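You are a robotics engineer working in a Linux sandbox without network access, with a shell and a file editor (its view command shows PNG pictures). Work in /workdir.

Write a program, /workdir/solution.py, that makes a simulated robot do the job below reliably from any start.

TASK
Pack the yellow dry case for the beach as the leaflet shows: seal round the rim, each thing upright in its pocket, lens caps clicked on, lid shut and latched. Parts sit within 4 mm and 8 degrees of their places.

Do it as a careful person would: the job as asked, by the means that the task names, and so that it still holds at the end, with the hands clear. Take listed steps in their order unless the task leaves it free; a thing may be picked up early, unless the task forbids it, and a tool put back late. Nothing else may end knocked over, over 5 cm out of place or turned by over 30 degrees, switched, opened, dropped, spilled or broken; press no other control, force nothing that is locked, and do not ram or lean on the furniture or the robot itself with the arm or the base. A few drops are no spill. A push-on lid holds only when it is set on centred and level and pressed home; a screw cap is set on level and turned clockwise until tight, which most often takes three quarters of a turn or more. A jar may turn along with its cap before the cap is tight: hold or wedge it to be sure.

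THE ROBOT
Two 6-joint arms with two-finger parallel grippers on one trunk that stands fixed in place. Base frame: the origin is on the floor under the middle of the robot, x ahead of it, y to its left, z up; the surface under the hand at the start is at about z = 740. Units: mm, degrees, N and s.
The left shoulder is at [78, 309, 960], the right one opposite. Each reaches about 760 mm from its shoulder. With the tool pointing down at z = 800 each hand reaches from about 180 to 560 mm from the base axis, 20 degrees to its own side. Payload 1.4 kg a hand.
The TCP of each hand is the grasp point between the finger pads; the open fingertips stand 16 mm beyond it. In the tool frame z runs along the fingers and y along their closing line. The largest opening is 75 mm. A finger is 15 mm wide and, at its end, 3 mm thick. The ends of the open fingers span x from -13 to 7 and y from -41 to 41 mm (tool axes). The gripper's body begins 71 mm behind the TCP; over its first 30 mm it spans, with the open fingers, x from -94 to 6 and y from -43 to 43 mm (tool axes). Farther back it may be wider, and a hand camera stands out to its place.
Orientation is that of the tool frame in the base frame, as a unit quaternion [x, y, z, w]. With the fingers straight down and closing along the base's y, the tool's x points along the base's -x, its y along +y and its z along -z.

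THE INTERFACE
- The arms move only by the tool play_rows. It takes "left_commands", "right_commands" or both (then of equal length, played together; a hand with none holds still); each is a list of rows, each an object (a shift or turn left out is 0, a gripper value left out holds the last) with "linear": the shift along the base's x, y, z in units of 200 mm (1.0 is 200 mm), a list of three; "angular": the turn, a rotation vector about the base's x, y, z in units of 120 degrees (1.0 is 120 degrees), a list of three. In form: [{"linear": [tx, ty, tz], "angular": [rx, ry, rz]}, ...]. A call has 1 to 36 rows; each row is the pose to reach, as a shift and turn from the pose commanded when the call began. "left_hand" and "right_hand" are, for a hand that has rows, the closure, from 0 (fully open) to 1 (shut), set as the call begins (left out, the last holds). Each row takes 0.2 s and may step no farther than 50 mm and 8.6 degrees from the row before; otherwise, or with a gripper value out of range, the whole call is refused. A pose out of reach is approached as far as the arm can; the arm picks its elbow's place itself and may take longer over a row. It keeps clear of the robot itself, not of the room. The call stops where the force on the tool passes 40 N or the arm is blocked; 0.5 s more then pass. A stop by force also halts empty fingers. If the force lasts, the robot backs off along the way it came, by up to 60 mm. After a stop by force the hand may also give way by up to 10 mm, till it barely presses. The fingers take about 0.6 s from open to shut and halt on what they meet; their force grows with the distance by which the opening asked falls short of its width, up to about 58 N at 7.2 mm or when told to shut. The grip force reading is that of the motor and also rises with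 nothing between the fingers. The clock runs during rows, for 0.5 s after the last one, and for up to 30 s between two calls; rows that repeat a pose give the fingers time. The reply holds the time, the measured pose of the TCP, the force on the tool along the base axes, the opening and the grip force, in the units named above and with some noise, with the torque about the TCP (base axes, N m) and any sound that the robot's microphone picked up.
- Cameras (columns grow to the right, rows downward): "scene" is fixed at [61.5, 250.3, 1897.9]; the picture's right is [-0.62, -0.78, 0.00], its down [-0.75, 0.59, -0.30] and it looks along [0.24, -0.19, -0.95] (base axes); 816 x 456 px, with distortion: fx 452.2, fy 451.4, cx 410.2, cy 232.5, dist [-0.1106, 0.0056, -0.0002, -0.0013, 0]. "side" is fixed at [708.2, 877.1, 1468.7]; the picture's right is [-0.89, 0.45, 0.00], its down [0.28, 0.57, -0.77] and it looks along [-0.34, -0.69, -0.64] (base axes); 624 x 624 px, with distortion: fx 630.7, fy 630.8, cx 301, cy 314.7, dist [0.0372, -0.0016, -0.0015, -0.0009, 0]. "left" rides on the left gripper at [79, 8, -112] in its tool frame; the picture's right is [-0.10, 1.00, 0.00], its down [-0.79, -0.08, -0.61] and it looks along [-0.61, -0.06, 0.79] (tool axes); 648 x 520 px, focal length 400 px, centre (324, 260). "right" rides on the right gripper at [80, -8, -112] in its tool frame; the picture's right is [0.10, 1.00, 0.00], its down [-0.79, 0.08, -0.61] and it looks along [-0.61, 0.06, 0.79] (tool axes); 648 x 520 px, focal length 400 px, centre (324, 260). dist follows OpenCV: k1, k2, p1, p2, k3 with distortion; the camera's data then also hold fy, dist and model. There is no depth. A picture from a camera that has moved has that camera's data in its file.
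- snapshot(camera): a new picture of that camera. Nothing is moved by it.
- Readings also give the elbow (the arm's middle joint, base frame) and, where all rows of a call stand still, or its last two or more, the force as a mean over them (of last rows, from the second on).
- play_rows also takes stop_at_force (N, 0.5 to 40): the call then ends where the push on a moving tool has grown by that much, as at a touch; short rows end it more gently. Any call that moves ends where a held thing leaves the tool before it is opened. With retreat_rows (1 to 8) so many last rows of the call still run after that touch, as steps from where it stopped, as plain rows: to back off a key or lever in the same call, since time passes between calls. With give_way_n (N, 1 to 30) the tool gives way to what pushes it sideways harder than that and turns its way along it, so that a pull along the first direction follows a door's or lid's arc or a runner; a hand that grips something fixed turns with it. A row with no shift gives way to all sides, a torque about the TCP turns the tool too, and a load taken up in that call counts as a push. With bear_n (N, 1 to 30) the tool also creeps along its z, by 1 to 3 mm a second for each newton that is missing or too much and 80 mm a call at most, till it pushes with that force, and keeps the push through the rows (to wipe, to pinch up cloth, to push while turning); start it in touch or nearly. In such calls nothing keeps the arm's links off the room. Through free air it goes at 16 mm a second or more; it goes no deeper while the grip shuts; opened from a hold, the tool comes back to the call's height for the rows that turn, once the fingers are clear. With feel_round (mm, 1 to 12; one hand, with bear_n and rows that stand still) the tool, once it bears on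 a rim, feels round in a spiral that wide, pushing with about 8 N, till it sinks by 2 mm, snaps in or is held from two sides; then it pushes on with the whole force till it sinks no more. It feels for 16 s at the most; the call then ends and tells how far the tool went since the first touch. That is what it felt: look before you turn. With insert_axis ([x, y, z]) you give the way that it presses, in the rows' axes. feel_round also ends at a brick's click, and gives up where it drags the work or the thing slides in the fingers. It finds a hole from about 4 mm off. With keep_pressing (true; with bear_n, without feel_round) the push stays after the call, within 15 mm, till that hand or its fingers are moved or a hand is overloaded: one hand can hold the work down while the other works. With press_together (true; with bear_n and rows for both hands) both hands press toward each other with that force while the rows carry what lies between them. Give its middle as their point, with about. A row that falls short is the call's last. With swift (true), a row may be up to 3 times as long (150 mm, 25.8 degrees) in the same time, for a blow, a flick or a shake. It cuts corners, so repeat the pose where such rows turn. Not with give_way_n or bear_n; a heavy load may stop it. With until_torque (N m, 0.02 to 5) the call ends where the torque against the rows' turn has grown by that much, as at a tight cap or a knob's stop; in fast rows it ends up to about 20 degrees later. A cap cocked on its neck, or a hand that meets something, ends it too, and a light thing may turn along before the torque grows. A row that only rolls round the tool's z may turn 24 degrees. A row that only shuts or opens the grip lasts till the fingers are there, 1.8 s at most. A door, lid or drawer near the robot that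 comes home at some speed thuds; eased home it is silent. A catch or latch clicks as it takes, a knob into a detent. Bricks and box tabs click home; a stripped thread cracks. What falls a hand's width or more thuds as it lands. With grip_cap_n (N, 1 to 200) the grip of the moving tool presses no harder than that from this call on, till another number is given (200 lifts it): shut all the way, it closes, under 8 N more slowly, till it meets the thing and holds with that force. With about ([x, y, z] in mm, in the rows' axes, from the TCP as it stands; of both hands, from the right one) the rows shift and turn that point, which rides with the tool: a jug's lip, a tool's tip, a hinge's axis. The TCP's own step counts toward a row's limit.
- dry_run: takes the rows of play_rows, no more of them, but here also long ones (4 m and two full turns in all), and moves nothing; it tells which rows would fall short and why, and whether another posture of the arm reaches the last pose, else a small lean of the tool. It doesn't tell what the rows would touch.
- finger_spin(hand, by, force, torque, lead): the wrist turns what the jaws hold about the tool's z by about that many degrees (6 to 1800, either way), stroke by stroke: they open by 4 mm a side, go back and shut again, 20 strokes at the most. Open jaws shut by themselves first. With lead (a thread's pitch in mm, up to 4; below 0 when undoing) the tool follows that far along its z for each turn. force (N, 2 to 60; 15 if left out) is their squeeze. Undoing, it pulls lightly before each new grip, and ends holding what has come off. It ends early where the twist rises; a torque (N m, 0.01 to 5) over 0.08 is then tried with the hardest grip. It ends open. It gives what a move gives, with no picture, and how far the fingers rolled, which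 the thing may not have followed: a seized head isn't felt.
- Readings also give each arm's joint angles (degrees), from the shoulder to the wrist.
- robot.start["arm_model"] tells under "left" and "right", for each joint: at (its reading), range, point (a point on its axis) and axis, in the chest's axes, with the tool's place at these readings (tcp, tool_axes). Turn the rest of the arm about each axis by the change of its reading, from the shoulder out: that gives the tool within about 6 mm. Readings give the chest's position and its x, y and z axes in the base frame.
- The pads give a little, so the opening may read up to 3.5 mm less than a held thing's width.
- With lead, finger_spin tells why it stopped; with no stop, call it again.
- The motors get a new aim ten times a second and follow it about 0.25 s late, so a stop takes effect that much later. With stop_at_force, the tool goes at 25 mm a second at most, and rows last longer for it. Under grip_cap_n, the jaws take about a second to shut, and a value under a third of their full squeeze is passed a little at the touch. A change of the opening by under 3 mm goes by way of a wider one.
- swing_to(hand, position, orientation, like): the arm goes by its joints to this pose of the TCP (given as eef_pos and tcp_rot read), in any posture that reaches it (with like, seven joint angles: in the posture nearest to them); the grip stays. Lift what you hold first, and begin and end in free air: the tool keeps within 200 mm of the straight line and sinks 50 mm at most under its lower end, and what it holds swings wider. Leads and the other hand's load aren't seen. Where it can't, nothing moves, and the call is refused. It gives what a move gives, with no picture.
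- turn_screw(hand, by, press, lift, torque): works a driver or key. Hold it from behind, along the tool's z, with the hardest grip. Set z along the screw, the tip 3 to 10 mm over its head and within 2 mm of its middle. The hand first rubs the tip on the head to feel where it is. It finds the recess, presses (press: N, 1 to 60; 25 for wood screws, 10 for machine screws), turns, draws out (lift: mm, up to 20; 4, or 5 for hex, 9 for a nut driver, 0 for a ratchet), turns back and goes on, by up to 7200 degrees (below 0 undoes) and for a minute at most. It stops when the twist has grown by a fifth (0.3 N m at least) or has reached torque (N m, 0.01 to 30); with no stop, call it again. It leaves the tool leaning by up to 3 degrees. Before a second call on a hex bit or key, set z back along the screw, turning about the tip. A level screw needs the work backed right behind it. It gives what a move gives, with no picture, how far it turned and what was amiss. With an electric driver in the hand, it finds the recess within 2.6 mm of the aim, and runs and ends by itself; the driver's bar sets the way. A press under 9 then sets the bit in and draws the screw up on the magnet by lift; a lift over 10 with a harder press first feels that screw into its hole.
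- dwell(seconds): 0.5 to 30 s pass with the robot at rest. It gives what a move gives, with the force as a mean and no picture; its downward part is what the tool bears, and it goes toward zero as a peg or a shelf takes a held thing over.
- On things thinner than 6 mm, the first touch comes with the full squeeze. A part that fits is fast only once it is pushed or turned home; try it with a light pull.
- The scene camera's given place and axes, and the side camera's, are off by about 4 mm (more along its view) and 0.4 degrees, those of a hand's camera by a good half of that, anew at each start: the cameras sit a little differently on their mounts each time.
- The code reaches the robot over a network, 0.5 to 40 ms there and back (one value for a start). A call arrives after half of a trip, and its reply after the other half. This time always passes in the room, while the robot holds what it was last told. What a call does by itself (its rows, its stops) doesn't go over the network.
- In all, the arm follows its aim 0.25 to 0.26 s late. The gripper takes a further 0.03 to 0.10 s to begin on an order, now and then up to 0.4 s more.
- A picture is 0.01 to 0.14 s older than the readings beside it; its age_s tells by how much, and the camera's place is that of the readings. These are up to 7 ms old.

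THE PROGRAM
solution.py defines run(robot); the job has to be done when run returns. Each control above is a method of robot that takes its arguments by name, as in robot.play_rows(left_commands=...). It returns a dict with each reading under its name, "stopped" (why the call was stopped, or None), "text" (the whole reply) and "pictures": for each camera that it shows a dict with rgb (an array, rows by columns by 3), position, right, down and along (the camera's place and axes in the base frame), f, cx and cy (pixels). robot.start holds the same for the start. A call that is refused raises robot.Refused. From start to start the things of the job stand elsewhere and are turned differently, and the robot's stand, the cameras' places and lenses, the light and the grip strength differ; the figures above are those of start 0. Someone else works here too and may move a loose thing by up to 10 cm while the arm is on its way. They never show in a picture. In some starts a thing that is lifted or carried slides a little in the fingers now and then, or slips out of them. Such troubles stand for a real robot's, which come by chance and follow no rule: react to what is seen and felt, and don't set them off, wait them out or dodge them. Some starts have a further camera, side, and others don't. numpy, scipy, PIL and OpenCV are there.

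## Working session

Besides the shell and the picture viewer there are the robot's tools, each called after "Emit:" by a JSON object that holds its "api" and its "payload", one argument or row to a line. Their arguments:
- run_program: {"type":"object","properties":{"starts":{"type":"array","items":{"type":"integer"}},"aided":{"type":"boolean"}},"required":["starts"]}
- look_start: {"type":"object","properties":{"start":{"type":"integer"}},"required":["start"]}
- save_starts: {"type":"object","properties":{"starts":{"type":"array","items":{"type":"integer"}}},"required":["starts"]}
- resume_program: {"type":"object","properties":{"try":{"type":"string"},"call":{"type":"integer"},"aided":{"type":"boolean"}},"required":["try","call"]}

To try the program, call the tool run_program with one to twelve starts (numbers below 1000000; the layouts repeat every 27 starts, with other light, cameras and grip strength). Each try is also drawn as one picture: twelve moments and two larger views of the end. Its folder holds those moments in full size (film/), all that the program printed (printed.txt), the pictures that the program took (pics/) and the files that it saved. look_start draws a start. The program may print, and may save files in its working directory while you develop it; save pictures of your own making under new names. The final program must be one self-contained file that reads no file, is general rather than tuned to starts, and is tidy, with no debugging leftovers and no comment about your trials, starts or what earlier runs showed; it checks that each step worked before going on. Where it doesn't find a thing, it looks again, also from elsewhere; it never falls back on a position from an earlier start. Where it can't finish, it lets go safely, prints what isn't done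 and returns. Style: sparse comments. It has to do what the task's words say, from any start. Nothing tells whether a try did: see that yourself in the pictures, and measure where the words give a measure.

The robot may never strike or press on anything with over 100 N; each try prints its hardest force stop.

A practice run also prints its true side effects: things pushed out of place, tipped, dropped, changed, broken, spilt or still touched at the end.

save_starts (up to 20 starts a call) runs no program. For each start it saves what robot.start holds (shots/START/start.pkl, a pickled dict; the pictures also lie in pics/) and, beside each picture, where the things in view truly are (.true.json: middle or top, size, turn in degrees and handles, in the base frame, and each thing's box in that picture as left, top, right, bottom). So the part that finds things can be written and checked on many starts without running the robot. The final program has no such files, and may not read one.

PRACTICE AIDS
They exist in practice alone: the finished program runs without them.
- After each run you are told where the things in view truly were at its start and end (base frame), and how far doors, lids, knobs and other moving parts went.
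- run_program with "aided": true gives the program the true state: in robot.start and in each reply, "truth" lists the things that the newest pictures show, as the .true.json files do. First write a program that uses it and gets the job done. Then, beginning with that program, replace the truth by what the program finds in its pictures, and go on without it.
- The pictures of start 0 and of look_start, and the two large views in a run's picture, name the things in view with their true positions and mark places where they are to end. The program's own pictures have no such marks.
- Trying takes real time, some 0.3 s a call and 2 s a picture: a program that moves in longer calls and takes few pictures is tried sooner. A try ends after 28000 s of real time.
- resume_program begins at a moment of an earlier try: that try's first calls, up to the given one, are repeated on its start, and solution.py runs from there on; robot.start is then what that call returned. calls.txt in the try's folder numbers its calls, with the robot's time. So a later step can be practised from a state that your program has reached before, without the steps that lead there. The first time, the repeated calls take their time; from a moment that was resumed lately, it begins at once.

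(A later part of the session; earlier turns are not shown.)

```bash
cd /workdir; cat src/i_close.py; cat dev/rec.py dev/skip.py dev/fault.py; cat dev/ed.py; cat g.sh
```

```text
# ---------------------------------------------------------------- lid and latches

class Flap:
    """The lid or a latch. It is held across its width, so that it can pivot between the pads."""

    def __init__(self, world, side=0):
        self.world, self.side, self.name = world, side, "latch" if side else "lid"
        self.point, self.width = ((0, -5, 49), 30) if side else ((0, -105, 52), 44)

    @property
    def angle(self):
        return self.world.latches[self.side] if self.side else self.world.lid

    @angle.setter
    def angle(self, angle):
        if self.side:
            self.world.latches[self.side] = angle
        else:
            self.world.lid = angle

    def frame(self, angle):
        return latch_frame(self.side, angle) if self.side else lid_frame(angle)

    def tool(self, angle, yaw, tilt):
        return self.world.case @ tool(apply(self.frame(angle), self.point), yaw, tilt) @ shift(z=-10)

    def angle_at(self, T):
        """Its angle when the pads hold it with the tool at T."""
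        angles = np.arange(-10, 130, 0.5)
        points = (self.world.case @ self.frame(angles) @ [*self.point, 1])[:, :3]
        return angles[norm(points - apply(T, (0, 0, 10)), axis=1).argmin()]

    def plan(self, arm, end):
        """The cheapest run of the tool's tilt along the arc: (cost, yaw, angles, tilts)."""
        start, tilts = self.angle, np.arange(-30, 111, 2.5)
        angles = np.linspace(start, end, int(abs(end - start) / 8) + 2)
        change = (tilts[:, None] - tilts) / 5
        plans = []
        for yaw in (90, -90):
            total, before = None, []
            for k, self.angle in enumerate(angles):
                poses, around = self.tool(self.angle, yaw, tilts), self.world.fixtures()
                cost = pose_costs(arm, poses, np.full(len(tilts), self.width + 12), around, 0, 0, 5, k in (0, len(angles) - 1))
                cost += (tilts / 150) ** 2
                if k:
                    ways = total + np.where(abs(change) > 3, np.inf, 0.05 * change ** 2)
                    before.append(ways.argmin(1))
                    cost += ways.min(1)
                total = cost
            path = [total.argmin()]
            for back in before[::-1]:
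                path.insert(0, back[path[0]])
            plans.append((total.min(), yaw, angles, tilts[path]))
        self.angle = start
        return min(plans, key=lambda p: p[0])

    def sighting(self, arm):
        """How far the lid's handle is seen off its reckoned place."""
        T = self.world.case @ self.frame(self.angle)
        fit = Fit([shape_source(arm.look(), LID)], T, (2.5, 2.5, 4, 0.3, 0.3, 0.3), T @ shift(*self.point))
        NOTE("handle", d=fit.step @ fit.basis, fit=fit)
        return apply(fit.T, self.point) - apply(T, self.point) if fit.quality > 0.45 else np.zeros(3)

    def grab(self, arm, yaw, angles, tilts):
        """Takes hold at the start of a plan; gives the tool's poses along it."""
        self.world.park(self.world.other(arm))
        arm.travel(way_out(self.tool(angles[0], yaw, tilts[0]), 45, 0), self.world.solids(arm), self.width + 14)
        off = np.zeros(3) if self.side else self.sighting(arm)
        stations = np.arange(4 * len(angles) - 3) / 4
        fine = [np.interp(stations, range(len(angles)), values) for values in (angles, tilts)]
        poses = [shift(*off * angle / angles[0]) @ self.tool(angle, yaw, tilt) for angle, tilt in zip(*fine)]
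        if not arm.move(poses[0], 6) and norm(gap(arm.pose, poses[0])[:3]) < 7:
            arm.settle(poses[0], 0.8, 2)
            arm.grip(self.width - 3.4, 5)
        return poses

    def follow(self, arm, poses):
        """Goes on through the poses for as long as the flap comes along; tells whether it got to the last."""
        def follows():
            return abs(arm.opening - self.width) < 2 and norm(gap(arm.read, arm.command)[:3]) < 24

        nearest = np.argmin([norm(gap(arm.true(arm.command), T)) for T in poses])
        for first in range(nearest + 1, len(poses), 8):
            if not follows() or arm.play([arm.aim(T) for T in poses[first:first + 8]]) or not follows():
                return False
            self.angle = self.angle_at(arm.pose)
            NOTE("swing", at=self.angle, lead=gap(arm.read, arm.command)[:3] @ self.world.case[:3, :3], width=arm.opening)
        return follows()

    def release(self, arm):
        arm.relax()
        arm.grip(self.width + 14, 4)
        arm.move(way_out(arm.pose, 45, 0), 8)

    def shut(self, ends):
        """Takes the flap to the first of these angles that a hand can follow it to; tells whether it clicked."""
        for end in ends:
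            (cost, *plan), arm = min(((self.plan(arm, end), arm) for arm in self.world.arms), key=lambda p: p[0][0])
            if np.isfinite(cost):
                break
        else:
            raise Setback("no hand can follow the %s" % self.name)
        NOTE("plan", name=self.name, hand=arm.hand, end=end, yaw=plan[0], tilts=plan[2][[0, -1]])
        clicks = arm.clicks
        if self.follow(arm, self.grab(arm, *plan)) and self.side:
            # The wrist is the softest joint, so the push is made by bending it.
            press_home(arm, np.cross(arm.pose[:3, :3] @ WRIST, self.world.case[:3, 0]) / 55, clicks, 36)
        self.release(arm)
        return arm.clicks > clicks


def colours_at(view, points):
    """The colours at those of the points that the view shows."""
    seen = view.sees(points)
    return View.sample(view.image, view.project(points))[seen]


def shut_lid(world):
    handle = np.array(list(itertools.product(range(-16, 17, 4), (-106, -102, -98), [56])))
    for _ in range(4):
        try:
            world.view_case((0, 20, LIP_Z))
            Flap(world).shut(range(0, 40, 3))
        except Setback as trouble:
            NOTE("SETBACK", why=str(trouble))
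            pass
        world.lid = 0
        try:
            view, case = world.view_case((0, -70, LIP_Z))
            colours = colours_at(view, apply(case, handle))
            if len(colours) and np.mean(colours[:, 0] > 1.8 * colours[:, 2]) > 0.7:
                return
        except Setback:
            pass
        world.lid = LID_OPEN
    raise Setback("the lid does not shut")


def latch_angle(world, side):
    """The widest angle at which a view from above shows the latch's black tip."""
    view, case = world.view_case((side * 55, -105, 45))
    tip = np.array(list(itertools.product(range(-10, 11, 4), [-5], (47, 50))))
    for angle in range(LATCH_OPEN, 0, -5):
        colours = colours_at(view, apply(case @ latch_frame(side, angle), tip))
        if len(colours) and np.mean(colours.max(1) < 0.48) > 0.6:
            return angle
    return 0


def shut_latch(world, side):
    latch = Flap(world, side)
    for _ in range(4):
        if latch.shut((0, 4, 8, 12)):
            latch.angle = 0
            return
        latch.angle = max(latch_angle(world, side), 5)
        NOTE("latch", angle=latch.angle)
    raise Setback("a latch does not catch")


# ---------------------------------------------------------------- the job

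def run(robot):
    world = World(robot)
    try:
        world.survey()
        NOTE("ck", world=world)
        finish(world)
    except (Setback, robot.Refused) as trouble:
        missing = [place[0] for place in PLACES if place not in world.filled]
        missing += ["lid"] * bool(world.lid) + ["latch" for angle in world.latches.values() if angle]
        print("Stopped: %s. Not done: %s." % (trouble, ", ".join(missing)))
    for arm in world.arms:
        try:
            world.park(arm)
        except Setback as trouble:
            print("The %s arm stays where it is: %s." % (arm.hand, trouble))


def finish(world):
    for place in PLACES:
        if place not in world.filled:
            pack(world, place)
    shut_lid(world)
    for side in (-1, 1):
        shut_latch(world, side)
    print("The case is packed, shut and latched.")


import pickle as _pk, time as _tm, traceback as _tb, sys as _sys, copy as _cp
np.set_printoptions(precision=1,suppress=True,linewidth=250)
_NM={'wide lens':'wide lens','macro lens':'macro lens','large lens cap':'large cap','small lens cap':'small cap','orange power bank':'power bank','spare phone':'phone','spare battery':'battery','silica gel canister':'canister','pocket card reader':'card reader','camera card':'card','case seal':'seal','dry case':'case','slotted block':'stand'}
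def _tT(t): return flat(*t['centre'][:2],t['yaw'],t['foot_top_z'][0])
LIMIT=2400
class Rec:
    """records calls"""
    def __init__(s,robot):
        s._r=robot; s.start=robot.start; s.Refused=robot.Refused; s.log=[]; s.t0=_tm.time(); s.n=0; s.out=open('o.txt','w')
    def __getattr__(s,name):
        def f(**k):
            s.n+=1
            if _tm.time()-s.t0>LIMIT: raise RuntimeError('dev time limit')
            try: r=getattr(s._r,name)(**k)
            except s.Refused as e: s.log.append(dict(n=s.n,call=name,args=k,refused=str(e))); print(s.n,'REFUSED',e,file=s.out); raise
            s.log.append(dict(n=s.n,call=name,args=k,reply={a:(b if a!='pictures' else {c:{x:y for x,y in p.items() if x!='rgb'} for c,p in b.items()}) for a,b in r.items()}))
            ex=[x for x in r['text'].split('\n') if not x.startswith(('left_','right_','chest','t:','taken','stops so far')) and 'joints allow' not in x]
            if ex and name!='snapshot': print(s.n,'TEXT',' | '.join(ex)[:260],file=s.out,flush=True)
            return r
        return f
def NOTE(tag,fit=None,world=None,**k):
    e=dict(n=REC.n,tag=tag,**k);s=' '.join(f'{a}={str(b).replace("np.float64","")}' for a,b in k.items())
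    if fit:
        s+=f' q={fit.quality:.2f}/{fit.count}';e['T']=fit.sources[0][1]@fit.T;e['eye']=fit.sources[0][0].T
        e['marks']=[(x.uv.astype(np.float32),*np.float32(x.measure(3))) for x in fit.sights(fit.step)]
    if world:
        w=_cp.copy(world);w.robot=w.scene=w.state=None
        e['world']=_cp.deepcopy(dict(vars(w),arms=[{a:b for a,b in vars(x).items() if a not in('robot','state')} for x in w.arms],loose=[(t.name,t.T) for t in w.loose]))
    REC.log.append(e);print(REC.n,tag,' '.join(s.split()).replace('[ ','['),file=REC.out,flush=True)
def restore(robot,d):
    w=World(robot)
    for k,v in d.items():
        if k not in('robot','scene','state','arms','loose'): setattr(w,k,v)
    for a,x in zip(w.arms,d['arms']): vars(a).update(x)
    w.loose=[Thing(*t) for t in d['loose']]
    return w
_run=globals().get('run')
def run(robot):
    global REC
    REC=Rec(robot); t=_tm.process_time()
    try: globals().get('main',_run)(REC)
    except Exception: _tb.print_exc(limit=-4,file=_sys.stdout);_tb.print_exc(limit=-4,file=REC.out)
    finally: print(REC.n,'cpu',round(_tm.process_time()-t),file=REC.out,flush=True);_pk.dump(dict(start=robot.start,log=REC.log),open('log.pkl','wb'))

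def finish(world):
    for place in PLACES:
        if place not in world.filled:
            try: pack(world, place)
            except Setback as t:
                NOTE("SKIP",why=str(t)); print("SKIP",t)
                if 'lens' in place[0]: return
    shut_lid(world)
    for side in (-1, 1):
        shut_latch(world, side)
    print("done")

# dev only: lets chosen things fall while they are carried
_travel=Arm.travel;_play=Arm.play;FAULT=dict(arm=None,todo=False)
def travel(self,T,solids,opening=None,load=None,pace=40):
    if load is not None and FAULT['todo']: FAULT.update(arm=self,todo=False)
    return _travel(self,T,solids,opening,load,pace)
def play(self,aims,opening=None,**o):
    if FAULT['arm'] is not self: return _play(self,aims,opening,**o)
    FAULT['arm']=None;k=int(RNG.uniform(0,.95)*len(aims));NOTE('FAULT',k=k,of=len(aims))
    if k: _play(self,aims[:k])
    _play(self,(aims[k:k+3]+aims[-1:]*3)[:3],self.opening+4);_play(self,[self.command]*3,0)
    return 'the held thing left the tool'
Arm.travel,Arm.play=travel,play
def finish(world):
    global RNG
    RNG=np.random.default_rng(int(abs(world.robot.start['left_eef_pos'][0])*100)+SEED)
    pick=RNG.choice(14,NFAULT,replace=False,p=np.array(WEIGHT)/sum(WEIGHT))
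    for k,place in enumerate(PLACES[:max(pick)+1]):
        if place not in world.filled:
            FAULT['todo']=k in pick
            try: pack(world, place)
            except Setback as t:
                NOTE("SKIP",why=str(t)); print("SKIP",t)
                if 'lens' in place[0]: return
_lp=World.likely_places
World.likely_places=lambda s,t:itertools.islice(_lp(s,t),5 if t.is_sure else 99)
SEED,NFAULT,WEIGHT=0,4,[1,1.5,1.5,1.2,1.2,2,2,1,.5,.5,1.5,1.5,1,.5]
#!/bin/bash
# g.sh RUN : the unusual lines of each start
for d in /workdir/runs/$1*; do echo "== $(basename $d)"; awk '
/ plan /{ if(p!="" && ($1-n>33 || odd)) print p" ["$1-n"]" buf; p=$0; n=$1; buf=""; odd=($0~/passes=[1-9]|name=tab/); next}
/SETBACK|SLID|SKIP|moved|elsewhere|REFUSED|Error|latch angle|found/ || (/TEXT/ && !/heard: (snap|click)$/){ if(p=="") print; else {buf=buf"\n    "substr($0,1,130); odd=1}}
/cpu/{print p buf; print}' $d/o.txt | cut -c1-150; donecat: dev/ed.py: No such file or directory
```

```bash
cd /workdir; cat src/c_plan.py src/e_arm.py; cat ed.py
```

```text
# ---------------------------------------------------------------- clearance

# Sections of a finger: z, the x of its slanted edge, its thickness.
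FINGER = np.array([(16, -5, 2.7), (-12, -30, 7.5), (-37, -53, 18), (-45, -68, 21), (-50, -92, 22), (-66, -92, 22)])
FINGER_STEPS = [[np.interp(-z, -FINGER[:, 0], column) for column in FINGER.T]
                for z in (16, 10, 3, -5, -14, -23, -32, -41, -50, -64)]


def finger_points():
    points = []
    for z, edge, thick in FINGER_STEPS:
        for x in np.linspace(edge, 6, int((6 - edge) / (9 if z > -20 else 18)) + 2):
            points.append((x, thick, z, 0))
            if -60 < z < 0:
                points.append((x, 0, z, 0))
    return np.array(points, float)


FINGER_BALLS = finger_points()
BODY_BALLS = np.array([(x, y, -76, 13) for x in (-82, -57, -31, -6) for y in (-36, -12, 12, 36)]
                      + [(-44, 0, z, 27) for z in (-105, -135, -165)] + [(-76, 0, -98, 18)]
                      + [(x, 0, -119, 9) for x in (0, 20, 40, 60)] + [(88, y, -121, 21) for y in (-8, 8)], float)


def hand_balls(opening):
    finger = FINGER_BALLS + [0, opening / 2, 0, 0]
    return np.vstack([finger, finger * [1, -1, 1, 1], BODY_BALLS])


def arm_balls(base, q, opening):
    """Balls (x, y, z, radius) that cover the arm, for each row of joint angles."""
    top, elbow, fore, wrist, tcp = links(base, np.atleast_2d(q))
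    groups = ((tcp, hand_balls(opening)),
              (wrist, np.array([(-45, 0, 0, 36), (-65, 0, 0, 38.0)])),
              (fore, np.array([(0, 0, 0, 45.0)])),
              (elbow, np.array([(0, 0, z, 45.0) for z in (0, 50, 100, 150, 200)])),
              (top, np.array([(0, 0, z, 38.0) for z in (0, 50, 100, 150, 200)])))
    return np.concatenate([moved_balls(T, B) for T, B in groups], 1)


def moved_balls(T, B):
    out = np.empty((len(T), len(B), 4))
    out[..., :3] = B[:, :3] @ T[:, :3, :3].transpose(0, 2, 1) + T[:, None, :3, 3]
    out[..., 3] = B[:, 3]
    return out


class Solid:
    """A box, or a cylinder about its z, between two corners in the frame T."""

    def __init__(self, T, low, high, is_round=False, margin=0.0):
        low, high = np.array(low, float), np.array(high, float)
        self.T = T @ shift(*(low + high) / 2)
        self.half, self.is_round, self.margin = (high - low) / 2, is_round, margin

    def distance(self, P):
        d = abs((P - self.T[:3, 3]) @ self.T[:3, :3])
        if self.is_round:
            d[..., 0], d[..., 1] = np.hypot(d[..., 0], d[..., 1]), 0
        d -= self.half
        inside = np.minimum(np.maximum(np.maximum(d[..., 0], d[..., 1]), d[..., 2]), 0)
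        d = np.maximum(d, 0)
        return np.sqrt(np.einsum("...i,...i", d, d)) + inside - self.margin


def clearance(balls, solids, enough=25.0):
    """Least distance between each set of balls and the solids, capped at enough."""
    least = np.full(len(balls), enough)
    if not len(balls):
        return least
    low = (balls[..., :3] - balls[..., 3:]).min(1) - enough
    high = (balls[..., :3] + balls[..., 3:]).max(1) + enough
    for solid in solids:
        extent = abs(solid.T[:3, :3]) @ solid.half + solid.margin
        near = ((solid.T[:3, 3] + extent > low) & (solid.T[:3, 3] - extent < high)).all(1)
        if near.any():
            B = balls[near]
            least[near] = np.minimum(least[near], (solid.distance(B[..., :3]) - B[..., 3]).min(1))
    return least


def arm_clearance(base, q, opening, solids, load=None, enough=25.0):
    """Clearance of the arm, and of the balls that it carries, from the solids and from itself."""
    q = np.atleast_2d(q)
    balls = arm_balls(base, q, opening)
    camera, upper = balls[:, -14, None], balls[:, -5:]
    own = (norm(camera[..., :3] - upper[..., :3], axis=2) - camera[..., 3] - upper[..., 3]).min(1)
    if load is not None:
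        balls = np.concatenate([moved_balls(fk(base, q), load), balls], 1)
    column = Solid(base, (-55, -55, -110), (55, 55, 45), True)
    return np.minimum.reduce([clearance(balls, solids, enough), clearance(balls[:, :-10], [column], enough), own])


def hand_solids(T, width=None):
    """Given the width that it holds, the fingers are followed closely, with room to let go."""
    solids = [Solid(T, (-75, -30, -190), (-15, 30, -80), margin=8), Solid(T, (-95, -62, -110), (8, 62, -50), margin=6),
              Solid(T, (-20, -25, -140), (108, 25, -100), margin=8)]
    if width is None:
        return solids + [Solid(T, (-45, -52, -50), (8, 52, 16), margin=8)]
    for (tip, _, _), (root, edge, thick) in zip(FINGER_STEPS, FINGER_STEPS[1:-1]):
        for y in (width / 2, -width / 2 - 4 - thick):
            solids.append(Solid(T, (edge, y, root), (6, y + 4 + thick, tip)))
    return solids


def joint_steps(base, a, b, length, turn=7.0):
    """Joint angles from a to b, so dense that the TCP moves at most so far between two."""
    T = fk(base, np.linspace(a, b, 9))
    steps = np.array([gap(A, B) for A, B in zip(T, T[1:])])
    n = 8.4 * max(norm(steps[:, :3], axis=1).max() / length, norm(steps[:, 3:], axis=1).max() / turn)
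    return np.linspace(a, b, int(max(n, abs(b - a).max() / 10)) + 2)


def route(base, start, goal, free):
    """Corners of a clear way in joint space, from a lazily checked road map; free(q) gives clearances."""
    ends = np.array([start, goal])
    end_room, end_place = free(ends), fk(base, ends)[:, :3, 3]

    def clear(q):
        away = norm(fk(base, q)[:, None, :3, 3] - end_place, axis=2)
        return free(q) >= np.minimum(14, (end_room - 2 + 0.06 * away).min(1))

    if clear(joint_steps(base, start, goal, 10, 4)).all():
        return ends
    rng = np.random.default_rng(0)
    for count, wide in ((80, 1.0), (250, 2.0)):
        nodes = start + rng.uniform(-0.25, 1.25, (count, 1)).clip(0, 1) * (goal - start)
        change = (rng.normal(size=(count, 6)) * [6, 8, 12, 10, 6, 14] - [0, 14, 0, 0, 0, 0])
        change *= wide * rng.uniform(0.15, 1.3, (count, 1))
        change[:, 3] -= 0.7 * (change[:, 1] + change[:, 2])
        nodes = np.clip(nodes + change, JOINT_LOW + [4, 4, 12, 4, 4, 4], JOINT_HIGH - 4)
        nodes = np.vstack([ends, nodes[clear(nodes)]])
        cost = norm((nodes[:, None] - nodes) * [2, 2, 1.5, 1, 1, 0.6], axis=2) + 5
        checked = set()
        while len(checked) < 3 * count:
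            before = dijkstra(cost, indices=1, return_predecessors=True)[1]
            if before[0] < 0:
                break
            way = [0]
            while way[-1] != 1:
                way.append(before[way[-1]])
            for a, b in zip(way, way[1:]):
                if (a, b) not in checked:
                    checked.add((a, b))
                    if not clear(joint_steps(base, nodes[a], nodes[b], 10, 4)).all():
                        cost[a, b] = cost[b, a] = 0
                        break
            else:
                return nodes[way]
    return None


# ---------------------------------------------------------------- moving

# An arm's errors: six joint offsets, the give of the three pitch joints (degrees per N m), a shift of its base.
USUAL_ERRORS = np.array([0.2, 0.3, -0.1, 0, 0, 0, 0.02, 0.06, 0.5, 1.4, -0.5, -0.9])
ERROR_SPREAD = [0.6, 0.6, 0.6, 4, 3, 4, 0.02, 0.04, 0.3, 1.5, 1.5, 1.5]
HOME = np.array([0, 0, 90, 90, 0, 0])


class Setback(Exception):
    """A step did not work out."""


class Missing(Setback):
    """A thing is not where it was thought to be."""


def sag_torques(q):
    """Rough gravity torques (N m) on the three pitch joints."""
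    top, elbow, fore, wrist, tcp = links(np.eye(4), np.r_[0, q[1:]])
    masses = [(1.3, elbow[:3, 3]), (0.9, fore[:3, 3]), (0.4, apply(wrist, (-50, 0, 0))), (0.9, apply(tcp, (-44, 0, -115)))]
    return np.array([sum(0.00981 * m * (p[0] - T[0, 3]) for m, p in masses[i:]) for i, T in enumerate((top, elbow, fore))])


def bias(q, errors):
    """How far the links stand off the motors' angles."""
    return errors[:6] + np.r_[0, errors[6:9] * sag_torques(q), -0.007 * q[4], 0]


class Arm:
    """One arm. Poses going in and out are true ones; the calibrated joint errors are allowed for here."""

    def __init__(self, robot, hand, state):
        self.robot, self.hand, self.state = robot, hand, state
        self.base, self.mount = shift(60, -300 * SIGN[hand], 960), nominal_mount(hand)
        self.errors = USUAL_ERRORS
        self.command = self.read
        self.asked = self.opening
        self.clicks = 0

    @property
    def read(self):
        T = shift(*self.state[self.hand + "_eef_pos"])
        T[:3, :3] = Rotation.from_quat(self.state[self.hand + "_tcp_rot"]).as_matrix()
        return T

    @property
    def opening(self):
        return self.state[self.hand + "_grip_width"]

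    @property
    def force(self):
        return np.array(self.state[self.hand + "_wrist_force"])

    @property
    def pose(self):
        return self.true(self.read)

    def seeming_base(self, errors):
        """The readings are right at the home posture, so the joints' offsets show as a shift of the whole arm."""
        drift = (fk(self.base, HOME + errors[:6]) - fk(self.base, HOME))[:3, 3]
        return shift(*errors[9:] - drift) @ self.base @ rot(1, -0.66)

    def true(self, read, errors=None):
        q, errors = ik(self.base, read), self.errors if errors is None else errors
        return fk(self.seeming_base(errors), q + bias(q, errors))

    def motor_angles(self, q):
        return q - bias(q - bias(q, self.errors), self.errors)

    def aim(self, T):
        q = self.motor_angles(ik(self.seeming_base(self.errors), T))
        q += max(STRAIGHTEST_ELBOW - q[2], 0) * np.array([0, -0.5, 1, -0.5, 0, 0])
        return fk(self.base, np.clip(q, JOINT_LOW + 0.5, JOINT_HIGH - 0.5))

    def slack(self, T):
        q = ik(self.seeming_base(self.errors), T) - bias(HOME, self.errors)
        q[..., 2] = np.minimum(q[..., 2], ik(self.base, T)[..., 2])
        return slack(q)

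    def room(self, T, opening, solids, load=None, enough=25.0):
        return arm_clearance(self.base, ik(self.base, T), opening, solids, load, enough)

    def solids(self, T, width=None):
        top, elbow, _, wrist, tcp = links(self.base, ik(self.base, T))
        return [Solid(top, (-40, -40, -60), (40, 40, 300), margin=8), Solid(elbow, (-50, -40, -45), (50, 40, 295), margin=8),
                Solid(wrist, (-95, -38, -75), (30, 38, 35), margin=8), *hand_solids(tcp, width)]

    def park_pose(self, turn=0):
        return self.true(fk(self.base, (-SIGN[self.hand] * turn, -52, 115, 80, 0, 0)))

    def play(self, aims, opening=None, **options):
        """Runs through commanded poses; gives why the robot stopped, if it did."""
        if opening is not None:
            self.asked = float(np.clip(opening, 0, 75))
            options[self.hand + "_hand"] = 1 - self.asked / 75
        for first in range(0, len(aims), 36):
            part = aims[first:first + 36]
            steps = [gap(self.command, T) for T in part]
            rows = [{"linear": (s[:3] / 200).tolist(), "angular": (s[3:] / 120).tolist()} for s in steps]
            try:
                reply = self.robot.play_rows(**{self.hand + "_commands": rows}, **options)
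            except self.robot.Refused as refusal:
                raise Setback("a move of the %s arm was refused: %s" % (self.hand, refusal)) from None
            self.state.update(reply)
            self.command = part[-1]
            self.clicks += any(sound in str(reply.get("heard")) for sound in ("click", "snap"))
            if reply["stopped"] or "out of reach" in reply["text"]:
                self.state.update(self.robot.dwell(seconds=0.6))
                self.command = self.read
                return reply["stopped"] or "out of reach"
        return None

    def line(self, aim, pace, hold=1):
        step = gap(self.command, aim)
        n = int(max(norm(step[:3]) / pace, norm(step[3:]) / min(pace, 6))) + 1
        return [nudged(self.command, step * k / n) for k in range(1, n + 1)] + [aim] * hold

    def move(self, T, pace=15, opening=None, hold=1, **options):
        """Straight to a pose, at so many mm a row."""
        return self.play(self.line(self.aim(T), pace, hold), opening, **options)

    def creep(self, step, pace=3.0, hold=1, **options):
        """Shifts and turns the command as it stands, so that it keeps its lead over the arm."""
        goal = nudged(self.true(self.command), np.r_[step, np.zeros(6 - len(step))])
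        return self.move(goal, pace, hold=hold, **options)

    def sway(self, step, radius, rows, twist=0.0):
        """Creeps by the step while it circles, which lets a part find its way in."""
        start, aims = self.true(self.command), []
        for k in range(1, rows + 1):
            circle = [radius * np.cos(k), radius * np.sin(k), 0, 0, 0, twist * np.sin(0.62 * k)]
            aims.append(self.aim(nudged(start, np.r_[step, np.zeros(6 - len(step))] * k / rows
                                        + np.multiply(circle, min(k / 4, (rows - k) / 5, 1)))))
        return self.play(aims + aims[-1:])

    def relax(self):
        """Takes most of the push out of the arm."""
        self.creep(gap(self.command, self.read) * 0.8, 5, hold=0)

    def settle(self, T, tolerance=0.4, tries=4):
        """Takes up what friction and load leave between the command and the arm."""
        for attempt in range(tries):
            miss = gap(self.pose, T)
            if norm(miss[:3]) < tolerance and norm(miss[3:]) < 0.6 * tolerance:
                break
            lead = gap(self.read, self.command)[:3] + miss[:3]
            if attempt and norm(lead - (0, 0, 2.5)) > 8:
                break
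            self.creep(miss * (0.8 if attempt else 1), 5, hold=4)

    def retreat(self, T, solids, opening, load=None, distance=HOVER):
        """The end of the roomiest straight way out from T."""
        usual = UP - T[:3, 2]
        ways = np.array([usual / norm(usual) + d for d in itertools.product((0, -0.5, 0.5), repeat=3)] + [-T[:3, 2], UP])
        ways /= norm(ways, axis=1)[:, None]
        poses = np.array([[shift(*way * distance * part) @ T for part in (0.12, 0.3, 0.6, 1)] for way in ways])
        room = self.room(poses.reshape(-1, 4, 4), opening, solids, load).reshape(-1, 4)
        merit = (np.minimum(room, (4, 5, 8, 14)) + 4 * np.minimum(room, 0) + 5 * np.minimum(self.slack(poses), 3)).sum(1)
        return poses[(merit + 8 * ways @ ways[0]).argmax(), -1]

    def grip(self, opening, rows=4, **options):
        return self.play([self.command] * rows, opening, **options)

    def travel(self, T, solids, opening=None, load=None, pace=40):
        self.sync()
        if opening is not None and opening < self.opening - 3:
            self.grip(opening, 2)
        base, width = self.seeming_base(self.errors), self.opening if opening is None else opening
        way = route(base, ik(base, self.true(self.command)), ik(base, T), lambda q: self.room(fk(base, q), width, solids, load))
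        if way is None:
            raise Setback("no clear way for the %s arm" % self.hand)
        steps = np.vstack([joint_steps(base, a, b, pace) for a, b in zip(way, way[1:])] + [way[-1]])
        # Where the links' true angles draw away from the read ones, the links need time to follow.
        apart = np.clip(wrap(ik(self.base, fk(base, steps)) - steps), -30, 30)
        counts = np.minimum(abs(np.diff(apart, axis=0)).max(1) / 0.8, 9).astype(int) + 2
        stopped = self.play([fk(self.base, self.motor_angles(q)) for a, b, count in zip(steps, steps[1:], counts)
                             for q in np.linspace(a, b, count)[1:]], opening)
        if stopped:
            raise Setback("the %s arm was stopped on its way: %s" % (self.hand, stopped))
        self.sync()

    def sync(self):
        """In free air the arm is where it is told to be; a stop may have left the two apart."""
        if norm(gap(self.command, self.read)[:3]) > 5:
            self.command = self.read

    def look(self):
        picture = self.robot.snapshot(camera=self.hand)["pictures"][self.hand]
        return self.view_of(picture)

    def view_of(self, picture):
        read = camera_pose(picture) @ inv(nominal_mount(self.hand))
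        view = View(picture, self.true(read) @ self.mount, self.mount, self.opening)
        view.read = read
        return view
import glob
def sub(a,b,n=1):
    F=[f for f in sorted(glob.glob('/workdir/src/*.py')) if a in open(f).read()]
    assert len(F)==1 or (F and n!=1),(F,a[:70])
    for f in F:
        s=open(f).read();assert n!=1 or s.count(a)==1,(s.count(a),a[:70]);open(f,'w').write(s.replace(a,b))
def redef(name,new):
    """replaces a whole def/class, named by its first line's start"""
    F=[f for f in sorted(glob.glob('/workdir/src/*.py')) if '\n'+name in open(f).read()];assert len(F)==1,(F,name)
    L=open(F[0]).read().split('\n');I=[k for k,l in enumerate(L) if l.startswith(name)];assert len(I)==1,name
    i=I[0];ind=len(name)-len(name.lstrip());j=i+1
    while j<len(L) and (not L[j].strip() or len(L[j])-len(L[j].lstrip())>ind): j+=1
    while not L[j-1].strip(): j-=1
    if not new: i-=1 if ind else 2
    open(F[0],'w').write('\n'.join(L[:i]+(new.strip('\n').split('\n') if new else [])+L[j:]))
```

```bash
cd /workdir; cat src/f_world.py | head -330
```

```text
# ---------------------------------------------------------------- what is where

@lru_cache
def rim_points(name):
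    a, b, height = SHAPES[name].size / (2, 2, 1)
    if name == "seal":
        rims = [rectangle_edges((0, 0), half, 0, GREY, spacing, 0) for half, spacing in (((136, 93), 12), ((a, 8), 400))]
    elif SHAPES[name].is_round:
        rims = [circle_edges((0, 0), a, z, GREY, 12) for z in (0, height)]
    else:
        rims = [rectangle_edges((0, 0), (a, b), z, GREY, min(12, 2 * a), 0) for z in (0, height)]
    return np.vstack(rims)[:, :3]


class Thing:
    def __init__(self, name, T):
        self.name, self.T, self.shape = name, T, SHAPES[name]
        self.is_sure, self.may_be_upended, self.failed_grips, self.origin = T is not None, False, [], np.zeros(2)

    @property
    def centre(self):
        return apply(self.T, (0, 0, self.shape.height / 2))

    @property
    def foot(self):
        return np.r_[self.centre[:2], self.balls(self.T)[:, 2].min()]

    def is_alike(self, T, U):
        return norm(Thing(self.name, T).centre - Thing(self.name, U).centre) < 10 and T[:3, 2] @ U[:3, 2] > 0.97

    def misgivings(self, poses):
        """A cost for tool poses that are turned much like one that failed."""
        return sum(2 * np.exp(3 * ((poses * T)[..., :3, :3].sum((-1, -2)) - 3)) for T in self.failed_grips)

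    def solids(self, margin=0.0):
        if self.name == "seal":
            return [Solid(self.T @ shift(*at), (-a, -b, 0), (a, b, 12), margin=margin) for a, b, at in SEAL_BARS]
        a, b, height = self.shape.size / (2, 2, 1)
        return [Solid(self.T, (-a, -b, 0), (a, b, height), self.shape.is_round, margin)]

    def balls(self, T):
        """Points on the thing's edges if it stood at T, as balls."""
        points = apply(T, rim_points(self.name))
        return np.c_[points, np.zeros(len(points))]


def lid_solids(T):
    return [Solid(T, (-134, -91, LID_TOP - 4), (134, 91, LID_TOP)), Solid(T, (-22, -111, 48), (22, -90, 56)),
            *[Solid(T @ shift(side * LATCH_X), (-15, -101, 48), (15, -90, 54)) for side in (-1, 1)],
            *[Solid(T @ shift(*at), (1 - a, 1 - b, 47), (a - 1, b - 1, LID_TOP - 2)) for a, b, at in SEAL_BARS[:4]]]


def latch_solids(T):
    return [Solid(T, (-15, -8, 0), (15, -2, 56)), Solid(T, (-15, -8, 0), (15, 5, 40))]


def tray_solids(T):
    (a, b), (c, d) = LIP, LIP_OUTER
    solids = [Solid(T, (-BODY[0], -BODY[1], 0), (*BODY, FOAM_Z)), Solid(T, (-100, 96, 20), (100, 108, 54))]
    for S in (T, T @ rot(2, 180)):
        solids += [Solid(S, (a, -d, 0), (c, d, LIP_Z)), Solid(S, (-c, b, 0), (c, d, LIP_Z))]
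    return solids + [Solid(T @ shift(side * LATCH_X), (-22, -108, 12), (22, -94, 30)) for side in (-1, 1)]


def fine_grain(view, thing):
    return min(max(thing.shape.size.max() / 36, norm(thing.centre - view.eye) / 220), 4)


class World:
    """Keeps the places of everything, and calibrates the arms by what they see."""

    def __init__(self, robot):
        self.robot, self.state = robot, dict(robot.start)
        self.arms = [Arm(robot, hand, self.state) for hand in HANDS]
        self.case = self.leaflet = self.scene = None
        self.scene_error = np.eye(4)
        self.loose, self.filled = [], []
        self.lid, self.latches = LID_OPEN, {-1: LATCH_OPEN, 1: LATCH_OPEN}
        self.wall_y, self.front_x = -520.0, 150
        self.covariance = np.diag(np.square(ERROR_SPREAD * 2 + [7, 7, 0.6]))

    # ---- obstacles

    def other(self, arm):
        return self.arms[arm is self.arms[0]]

    def packed(self):
        return [Thing(name, self.case @ shift(x, y, z)) for name, x, y, z in self.filled]

    def room_solids(self):
        base = np.eye(4)
        solids = [Solid(base, (-999, -1500, 0), (1500, 1500, TABLE_Z)),
                  Solid(base, (-200, -420, 793), (161, 420, 853), margin=4), Solid(base, (-70, -40, 0), (10, 40, 1400)),
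                  Solid(base, (-999, -1500, 0), (1500, self.wall_y, 1400))]
        if self.leaflet is not None:
            solids.append(Solid(self.leaflet @ LEAFLET_LEAN, (-212, 0, 0), (212, 4, 298), margin=10))
        return solids

    def case_solids(self, lid=True, latches=(-1, 1)):
        if self.case is None:
            return []
        solids = tray_solids(self.case) + [s for thing in self.packed() for s in thing.solids()]
        solids += [s for side in latches for s in latch_solids(self.case @ latch_frame(side, self.latches[side]))]
        return solids + lid_solids(self.case @ lid_frame(self.lid)) * lid

    def fixtures(self, but=(), **parts):
        """Everything that stands about, except the given things."""
        return self.room_solids() + self.case_solids(**parts) + [
            s for thing in self.loose if thing not in but for s in thing.solids(1.5 * (thing.name != "stand"))]

    def solids(self, arm=None, but=(), **parts):
        """The same with the other arm."""
        return self.fixtures(but, **parts) + [
            s for a in self.arms if a is not arm for s in a.solids(a.pose)]

    def shelves(self):
        """The bodies of the case and the stand, each with the height and colour of its top."""
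        stands = [(thing.solids()[0], TABLE_Z + thing.shape.height, WOOD) for thing in self.loose if thing.name == "stand"]
        return [(tray_solids(self.case)[0], TABLE_Z + FOAM_Z, FOAM)] + stands

    def surface(self, point):
        """Height and colour of what is under a point."""
        below = np.r_[point[:2], TABLE_Z + 9]
        return next((top for body, *top in self.shelves() if body.distance(below) < 0), (TABLE_Z, GREY))

    def ground(self, thing):
        return GREY if thing.shape.is_large else self.surface(thing.centre)[1]

    def above_shelves(self, solids):
        return [s for s in solids if all(s.distance(body.T[:3, 3]) > -8.5 for body, _, _ in self.shelves())]

    def sunk(self, thing):
        """How deep the thing's foot stands in a slot or pocket."""
        return 0 if thing.shape.is_large else max(self.surface(thing.centre)[0] - max(thing.foot[2], TABLE_Z), 0)

    def stands_free(self, thing):
        return thing.foot[2] < TABLE_Z + 6 and lean_of(thing.T) < 20 and not self.sunk(thing)

    def riders(self, stand):
        return [t for t in self.loose if stand.name == "stand" and t is not stand and self.surface(t.centre)[1] == WOOD]

    def bedded(self, name, T, most=5):
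        """The pose laid flat on what is under it; None if that is too much of a change."""
        thing, up = Thing(name, T), T[2, :3]
        up = up * ((1, 1, 0) if thing.shape.is_round and abs(up[2]) < 0.7 else abs(up) == abs(up).max())
        thing.T = shift(*thing.centre) @ exp6(np.r_[0, 0, 0, np.cross(T[:3, :3] @ up, UP) / RAD]) @ shift(*-thing.centre) @ T
        B = shift(z=(TABLE_Z if thing.shape.is_large else self.surface(thing.centre)[0]) - thing.foot[2]) @ thing.T
        return B if abs(thing.balls(B) - thing.balls(T)).max() < most else None

    def screens(self, arm=None, but=()):
        """What blocks the view; the lid is clear."""
        return self.solids(arm, but, lid=False)[1:]

    # ---- calibration

    def correct(self, arm, view, fit):
        """Kalman update of the joint errors and the case's place. Gives the case's pose as this view shows it."""
        seen = arm.mount @ inv(view.T) @ fit.T
        x = prior = np.r_[self.arms[0].errors, self.arms[1].errors, self.case[:2, 3], yaw_of(self.case)]
        own = slice(0, 12) if arm is self.arms[0] else slice(12, 24)

        def misfit(x):
            return log6(inv(flat(*x[24:])) @ arm.true(view.read, x[own]) @ seen)

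        noise = 3 * fit.covariance + np.diag(np.square([1.1, 1.1, 0.9, 0.2, 0.2, 0.2]))
        P = self.covariance + np.diag(np.square(([0.015] * 6 + [0] * 6) * 2 + [0.15, 0.15, 0.05]))
        for k in range(3):
            r = misfit(x)
            H = np.array([misfit(x + 0.01 * e) - r for e in np.eye(len(x))]).T * 100
            if k == 0 and r @ np.linalg.solve(H @ P @ H.T + noise, r) > 45:
                NOTE("case moved", r=r)
                P += np.diag(np.square([0] * 24 + [50, 50, 20]))
            K = P @ H.T @ inv(H @ P @ H.T + noise)
            x = prior - K @ (r + H @ (prior - x))
        self.covariance = P - K @ H @ P
        self.arms[0].errors, self.arms[1].errors, self.case = x[:12], x[12:24], flat(*x[24:])
        view.T = arm.true(view.read) @ arm.mount
        return arm.true(view.read) @ seen

    def fit_mount(self, arm, view):
        fit = Fit([finger_source(view, arm.opening)], np.eye(4), (1.4, 1.4, 2.5, 0.2, 0.2, 0.2), arm.mount)
        if fit.quality > 0.5:
            arm.mount = inv(fit.T) @ arm.mount
        return fit.quality > 0.5

    def fit_case(self, view, extra=(), but=(), doubt=1.0):
        """Edge fit of the case, widening the search if need be; None if it is not seen."""
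        things = self.loose + self.packed() * bool(self.lid)
        screens = [s for thing in things if thing not in but for s in thing.solids()] + list(extra)
        source = case_source(view, self.filled, screens + self.room_solids()[1:2], not self.lid)
        spread = np.array([1.5, 1.5, 1.2, 0.3, 0.3, 0.5])
        fit = Fit([source], self.case, spread * doubt)
        if fit.quality < 0.62:
            turns = rot(2, yaw_of(self.case) + np.arange(-24, 25, 3))
            starts = [self.case]
            for _, T in search(view, CASE, self.case[:2, 3], 125, turns, 4, screens)[:1]:
                # Either the case has shifted, or the camera points another way than is read.
                a, b = (apply(C, (0, 0, FOAM_Z)) - view.eye for C in (self.case, T))
                swivel = exp6(np.r_[0, 0, 0, np.cross(a, b) / (a @ b) / RAD]) @ rot(2, yaw_of(inv(self.case) @ T))
                starts += [T, shift(*view.eye) @ swivel @ shift(*-view.eye) @ self.case][:2 if doubt > 3 else 1]
            wide = [Fit([source], T, spread * [3, 3, doubt, doubt, doubt, 3]) for T in starts]
            fit = max([fit] + [f for f in wide if f.count > 70], key=lambda f: f.quality + 0.08 * (f is fit))
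        NOTE("case", fit=fit, d=log6(inv(self.case) @ fit.T))
        return fit if fit.quality > 0.5 and fit.count > 30 else None

    def follow_case(self, arm, view, thing):
        """If the thing is at the case, sets the view so that it shows the case just where it is reckoned to be."""
        if self.shelves()[0][0].distance(thing.centre) < 60:
            fit = self.fit_case(view, but=[thing], doubt=1.5)
            if fit:
                seen = self.correct(arm, view, fit)
                view.T = self.case @ inv(seen) @ view.T

    def view_case(self, point, arm=None):
        """Takes a fresh fix of the case, looking at a point of it. Gives the view and the case's pose in it."""
        views = []
        for distance in (270, 310, 350):
            arm, view = self.look_at(apply(self.case, point), distance, (), views, arm)
            views.append(view)
            fit = self.fit_case(view, doubt=1.5)
            if fit:
                return view, self.correct(arm, view, fit)
        raise Setback("the %s case is not to be seen" % ("open" if self.lid else "shut"))

    def calibrate(self, arm):
        """Looks at the case from postures that differ as much as possible."""
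        if not self.fit_mount(arm, arm.view_of(self.robot.start["pictures"][arm.hand])):
            self.fit_mount(arm, arm.look())
        used, good = [], 0
        while good < 5:
            if len(used) == 10:
                raise Setback("the %s camera does not find the case" % arm.hand)
            distance, room = ((340, 50), (290, 40), (250, 30))[min(good, 2)]
            poses = self.vantages(arm, apply(self.case, (0, 0, FOAM_Z)), (distance, distance + 60), room)
            q = ik(arm.base, poses) * [3, 2, 2, 1.5, 1.5, 1]
            k = norm(q[:, None] - used, axis=2).min(1).argmax() if used else 0
            used.append(q[k])
            arm.travel(poses[k], self.solids(arm), 75, pace=40 if good else 18)
            view = arm.look()
            fit = self.fit_case(view, doubt=(6, 3.5, 2.5, 2, 2)[good])
            if fit:
                self.correct(arm, view, fit)
                good += 1

    # ---- looking

    def vantages(self, arm, point, distances, room=20, but=(), steepest=42):
        """Clear poses whose camera looks at the point, the most downward views first."""
        eye, ray = arm.mount[:3, 3], arm.mount[:3, :3] @ (0, -0.28, 0.96)
        away = point - arm.base[:3, 3]
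        heading = np.arctan2(away[1], away[0]) / RAD
        yaw, lean, side = np.mgrid[-100:101:20, -15:61:7.5, -20:21:20].reshape(3, -1)
        turns = rot(2, heading) @ rot(1, -lean) @ rot(0, side) @ rot(2, yaw) @ rot(1, 180)
        poses = np.vstack([shift(*point) @ turns @ shift(*-(eye + d * ray)) for d in distances])
        slant = np.arccos(-poses[:, 2, :3] @ ray) / RAD
        keep = (arm.slack(poses) > 7) & (slant < steepest)
        poses = poses[keep][np.argsort(slant[keep] + 0.12 * abs(ik(arm.base, poses[keep])[:, 5]))]
        poses = poses[arm.room(poses, 75, self.solids(arm), enough=room + 1.0) > room]
        eyes = (poses @ arm.mount)[:, :3, 3]
        walls = [solid_planes(s, 6) for s in self.solids(arm, but)[1:] if s.distance(point) > 12]
        open_view = ~hidden(eyes, point, walls)
        if not open_view.any() and steepest < 60:
            return self.vantages(arm, point, [*distances, max(distances) + 80], room, but, steepest + 10)
        if not len(poses):
            raise Setback("nowhere to look from")
        return poses[open_view] if open_view.any() else poses

    def park(self, arm, turn=0):
        if norm(gap(arm.pose, arm.park_pose(turn))) > 25:
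            arm.travel(arm.park_pose(turn), self.solids(arm))

    def view_scene(self, rank=0):
        """A picture from above, with the arms where they hide least (or second least, and so on)."""
        x, y = np.mgrid[200:720:25, -450:700:25].reshape(2, -1)
        eye = np.array(self.robot.start["pictures"]["scene"]["position"])
        for arm in self.arms:
            def cover(turn):
                bodies = [solid_planes(s) for s in arm.solids(arm.park_pose(turn))]
                return hidden(np.c_[x, y, TABLE_Z + 0 * x], eye, bodies).sum()
            self.park(arm, sorted((0, 25, 50), key=cover)[rank % 3])
        picture = self.robot.snapshot(camera="scene")["pictures"]["scene"]
        return View(picture, self.scene_error @ camera_pose(picture))

    def find_furniture(self):
        for attempt in range(3):
            view = self.scene = self.view_scene(-attempt)
            screens = self.screens()
            found = sweep(view, CASE, (250, -350), (720, 550), 330, turns_for(CASE, 7), 7, screens)
            if found and found[0][0] > 0.5:
                break
        else:
            raise Setback("the case is not to be seen")
        self.case = Fit([case_source(view, solids=screens)], found[0][1], (5, 5, 0, 0, 0, 2.5)).T
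        found = sweep(view, LEAFLET, (480, -520), (900, 520), 180, rot(2, np.arange(-112, -66, 4)), 9, screens)
        if found and found[0][0] > 0.5:
            self.leaflet = Fit([shape_source(view, LEAFLET, screens)], found[0][1], (8, 8, 0, 0, 0, 2)).T
        self.front_x = table_front(view, screens + self.case_solids())

    def screens_near(self, thing, radius, arm):
        but = [thing] + [rider for rider in self.riders(thing) if rider.name == "phone"]
        screens = [s for s in self.screens(arm, but) if s.distance(thing.centre) < radius + 330]
        return screens if self.sunk(thing) > 4 else [s for s in screens if s.distance(thing.foot) > 4]

    def fit_thing(self, view, thing, T, screens, spread, pivot):
        """Edge fit by the thing's colours; where shade or clutter spoil that, by any edges, which counts for less."""
        fit = Fit([shape_source(view, thing.shape, screens, ground=self.ground(Thing(thing.name, T)))], T, spread, pivot)
        if fit.quality > 0.6:
            return fit
        plain = Fit([shape_source(view, thing.shape, screens, ground=None)], T, spread, pivot)
        plain.quality -= 0.15
        return max(fit, plain, key=lambda f: f.quality)

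    def match(self, view, thing, radius, screens):
        """Merit and pose of the best match for the thing: as it was or, given a radius, upright on the table."""
        shape, sunk = thing.shape, self.sunk(thing) > 4
        grain = max(shape.size.max() / 90, norm(thing.centre - view.eye) / 170)
        bedded = self.bedded(thing.name, thing.T)
        if radius:
            found = search(view, shape, thing.foot[:2], radius, turns_for(shape, grain), grain, screens)
            found = [f for f in found if f[0] > 0.42 and self.is_vacant(thing, f[1])]
        else:
            was = Thing(thing.name, thing.T if bedded is None else bedded)
            found = search(view, shape, was.foot[:2], 10, [shift(*-was.foot) @ was.T], grain, screens, was.foot[2], self.ground(was))
            found = [f for f in found[:2] if f[0] > 0.42]
            if not any(score > 0.6 for score, _ in found):
                found.append((0.55, was.T))

        def refined(T):
```

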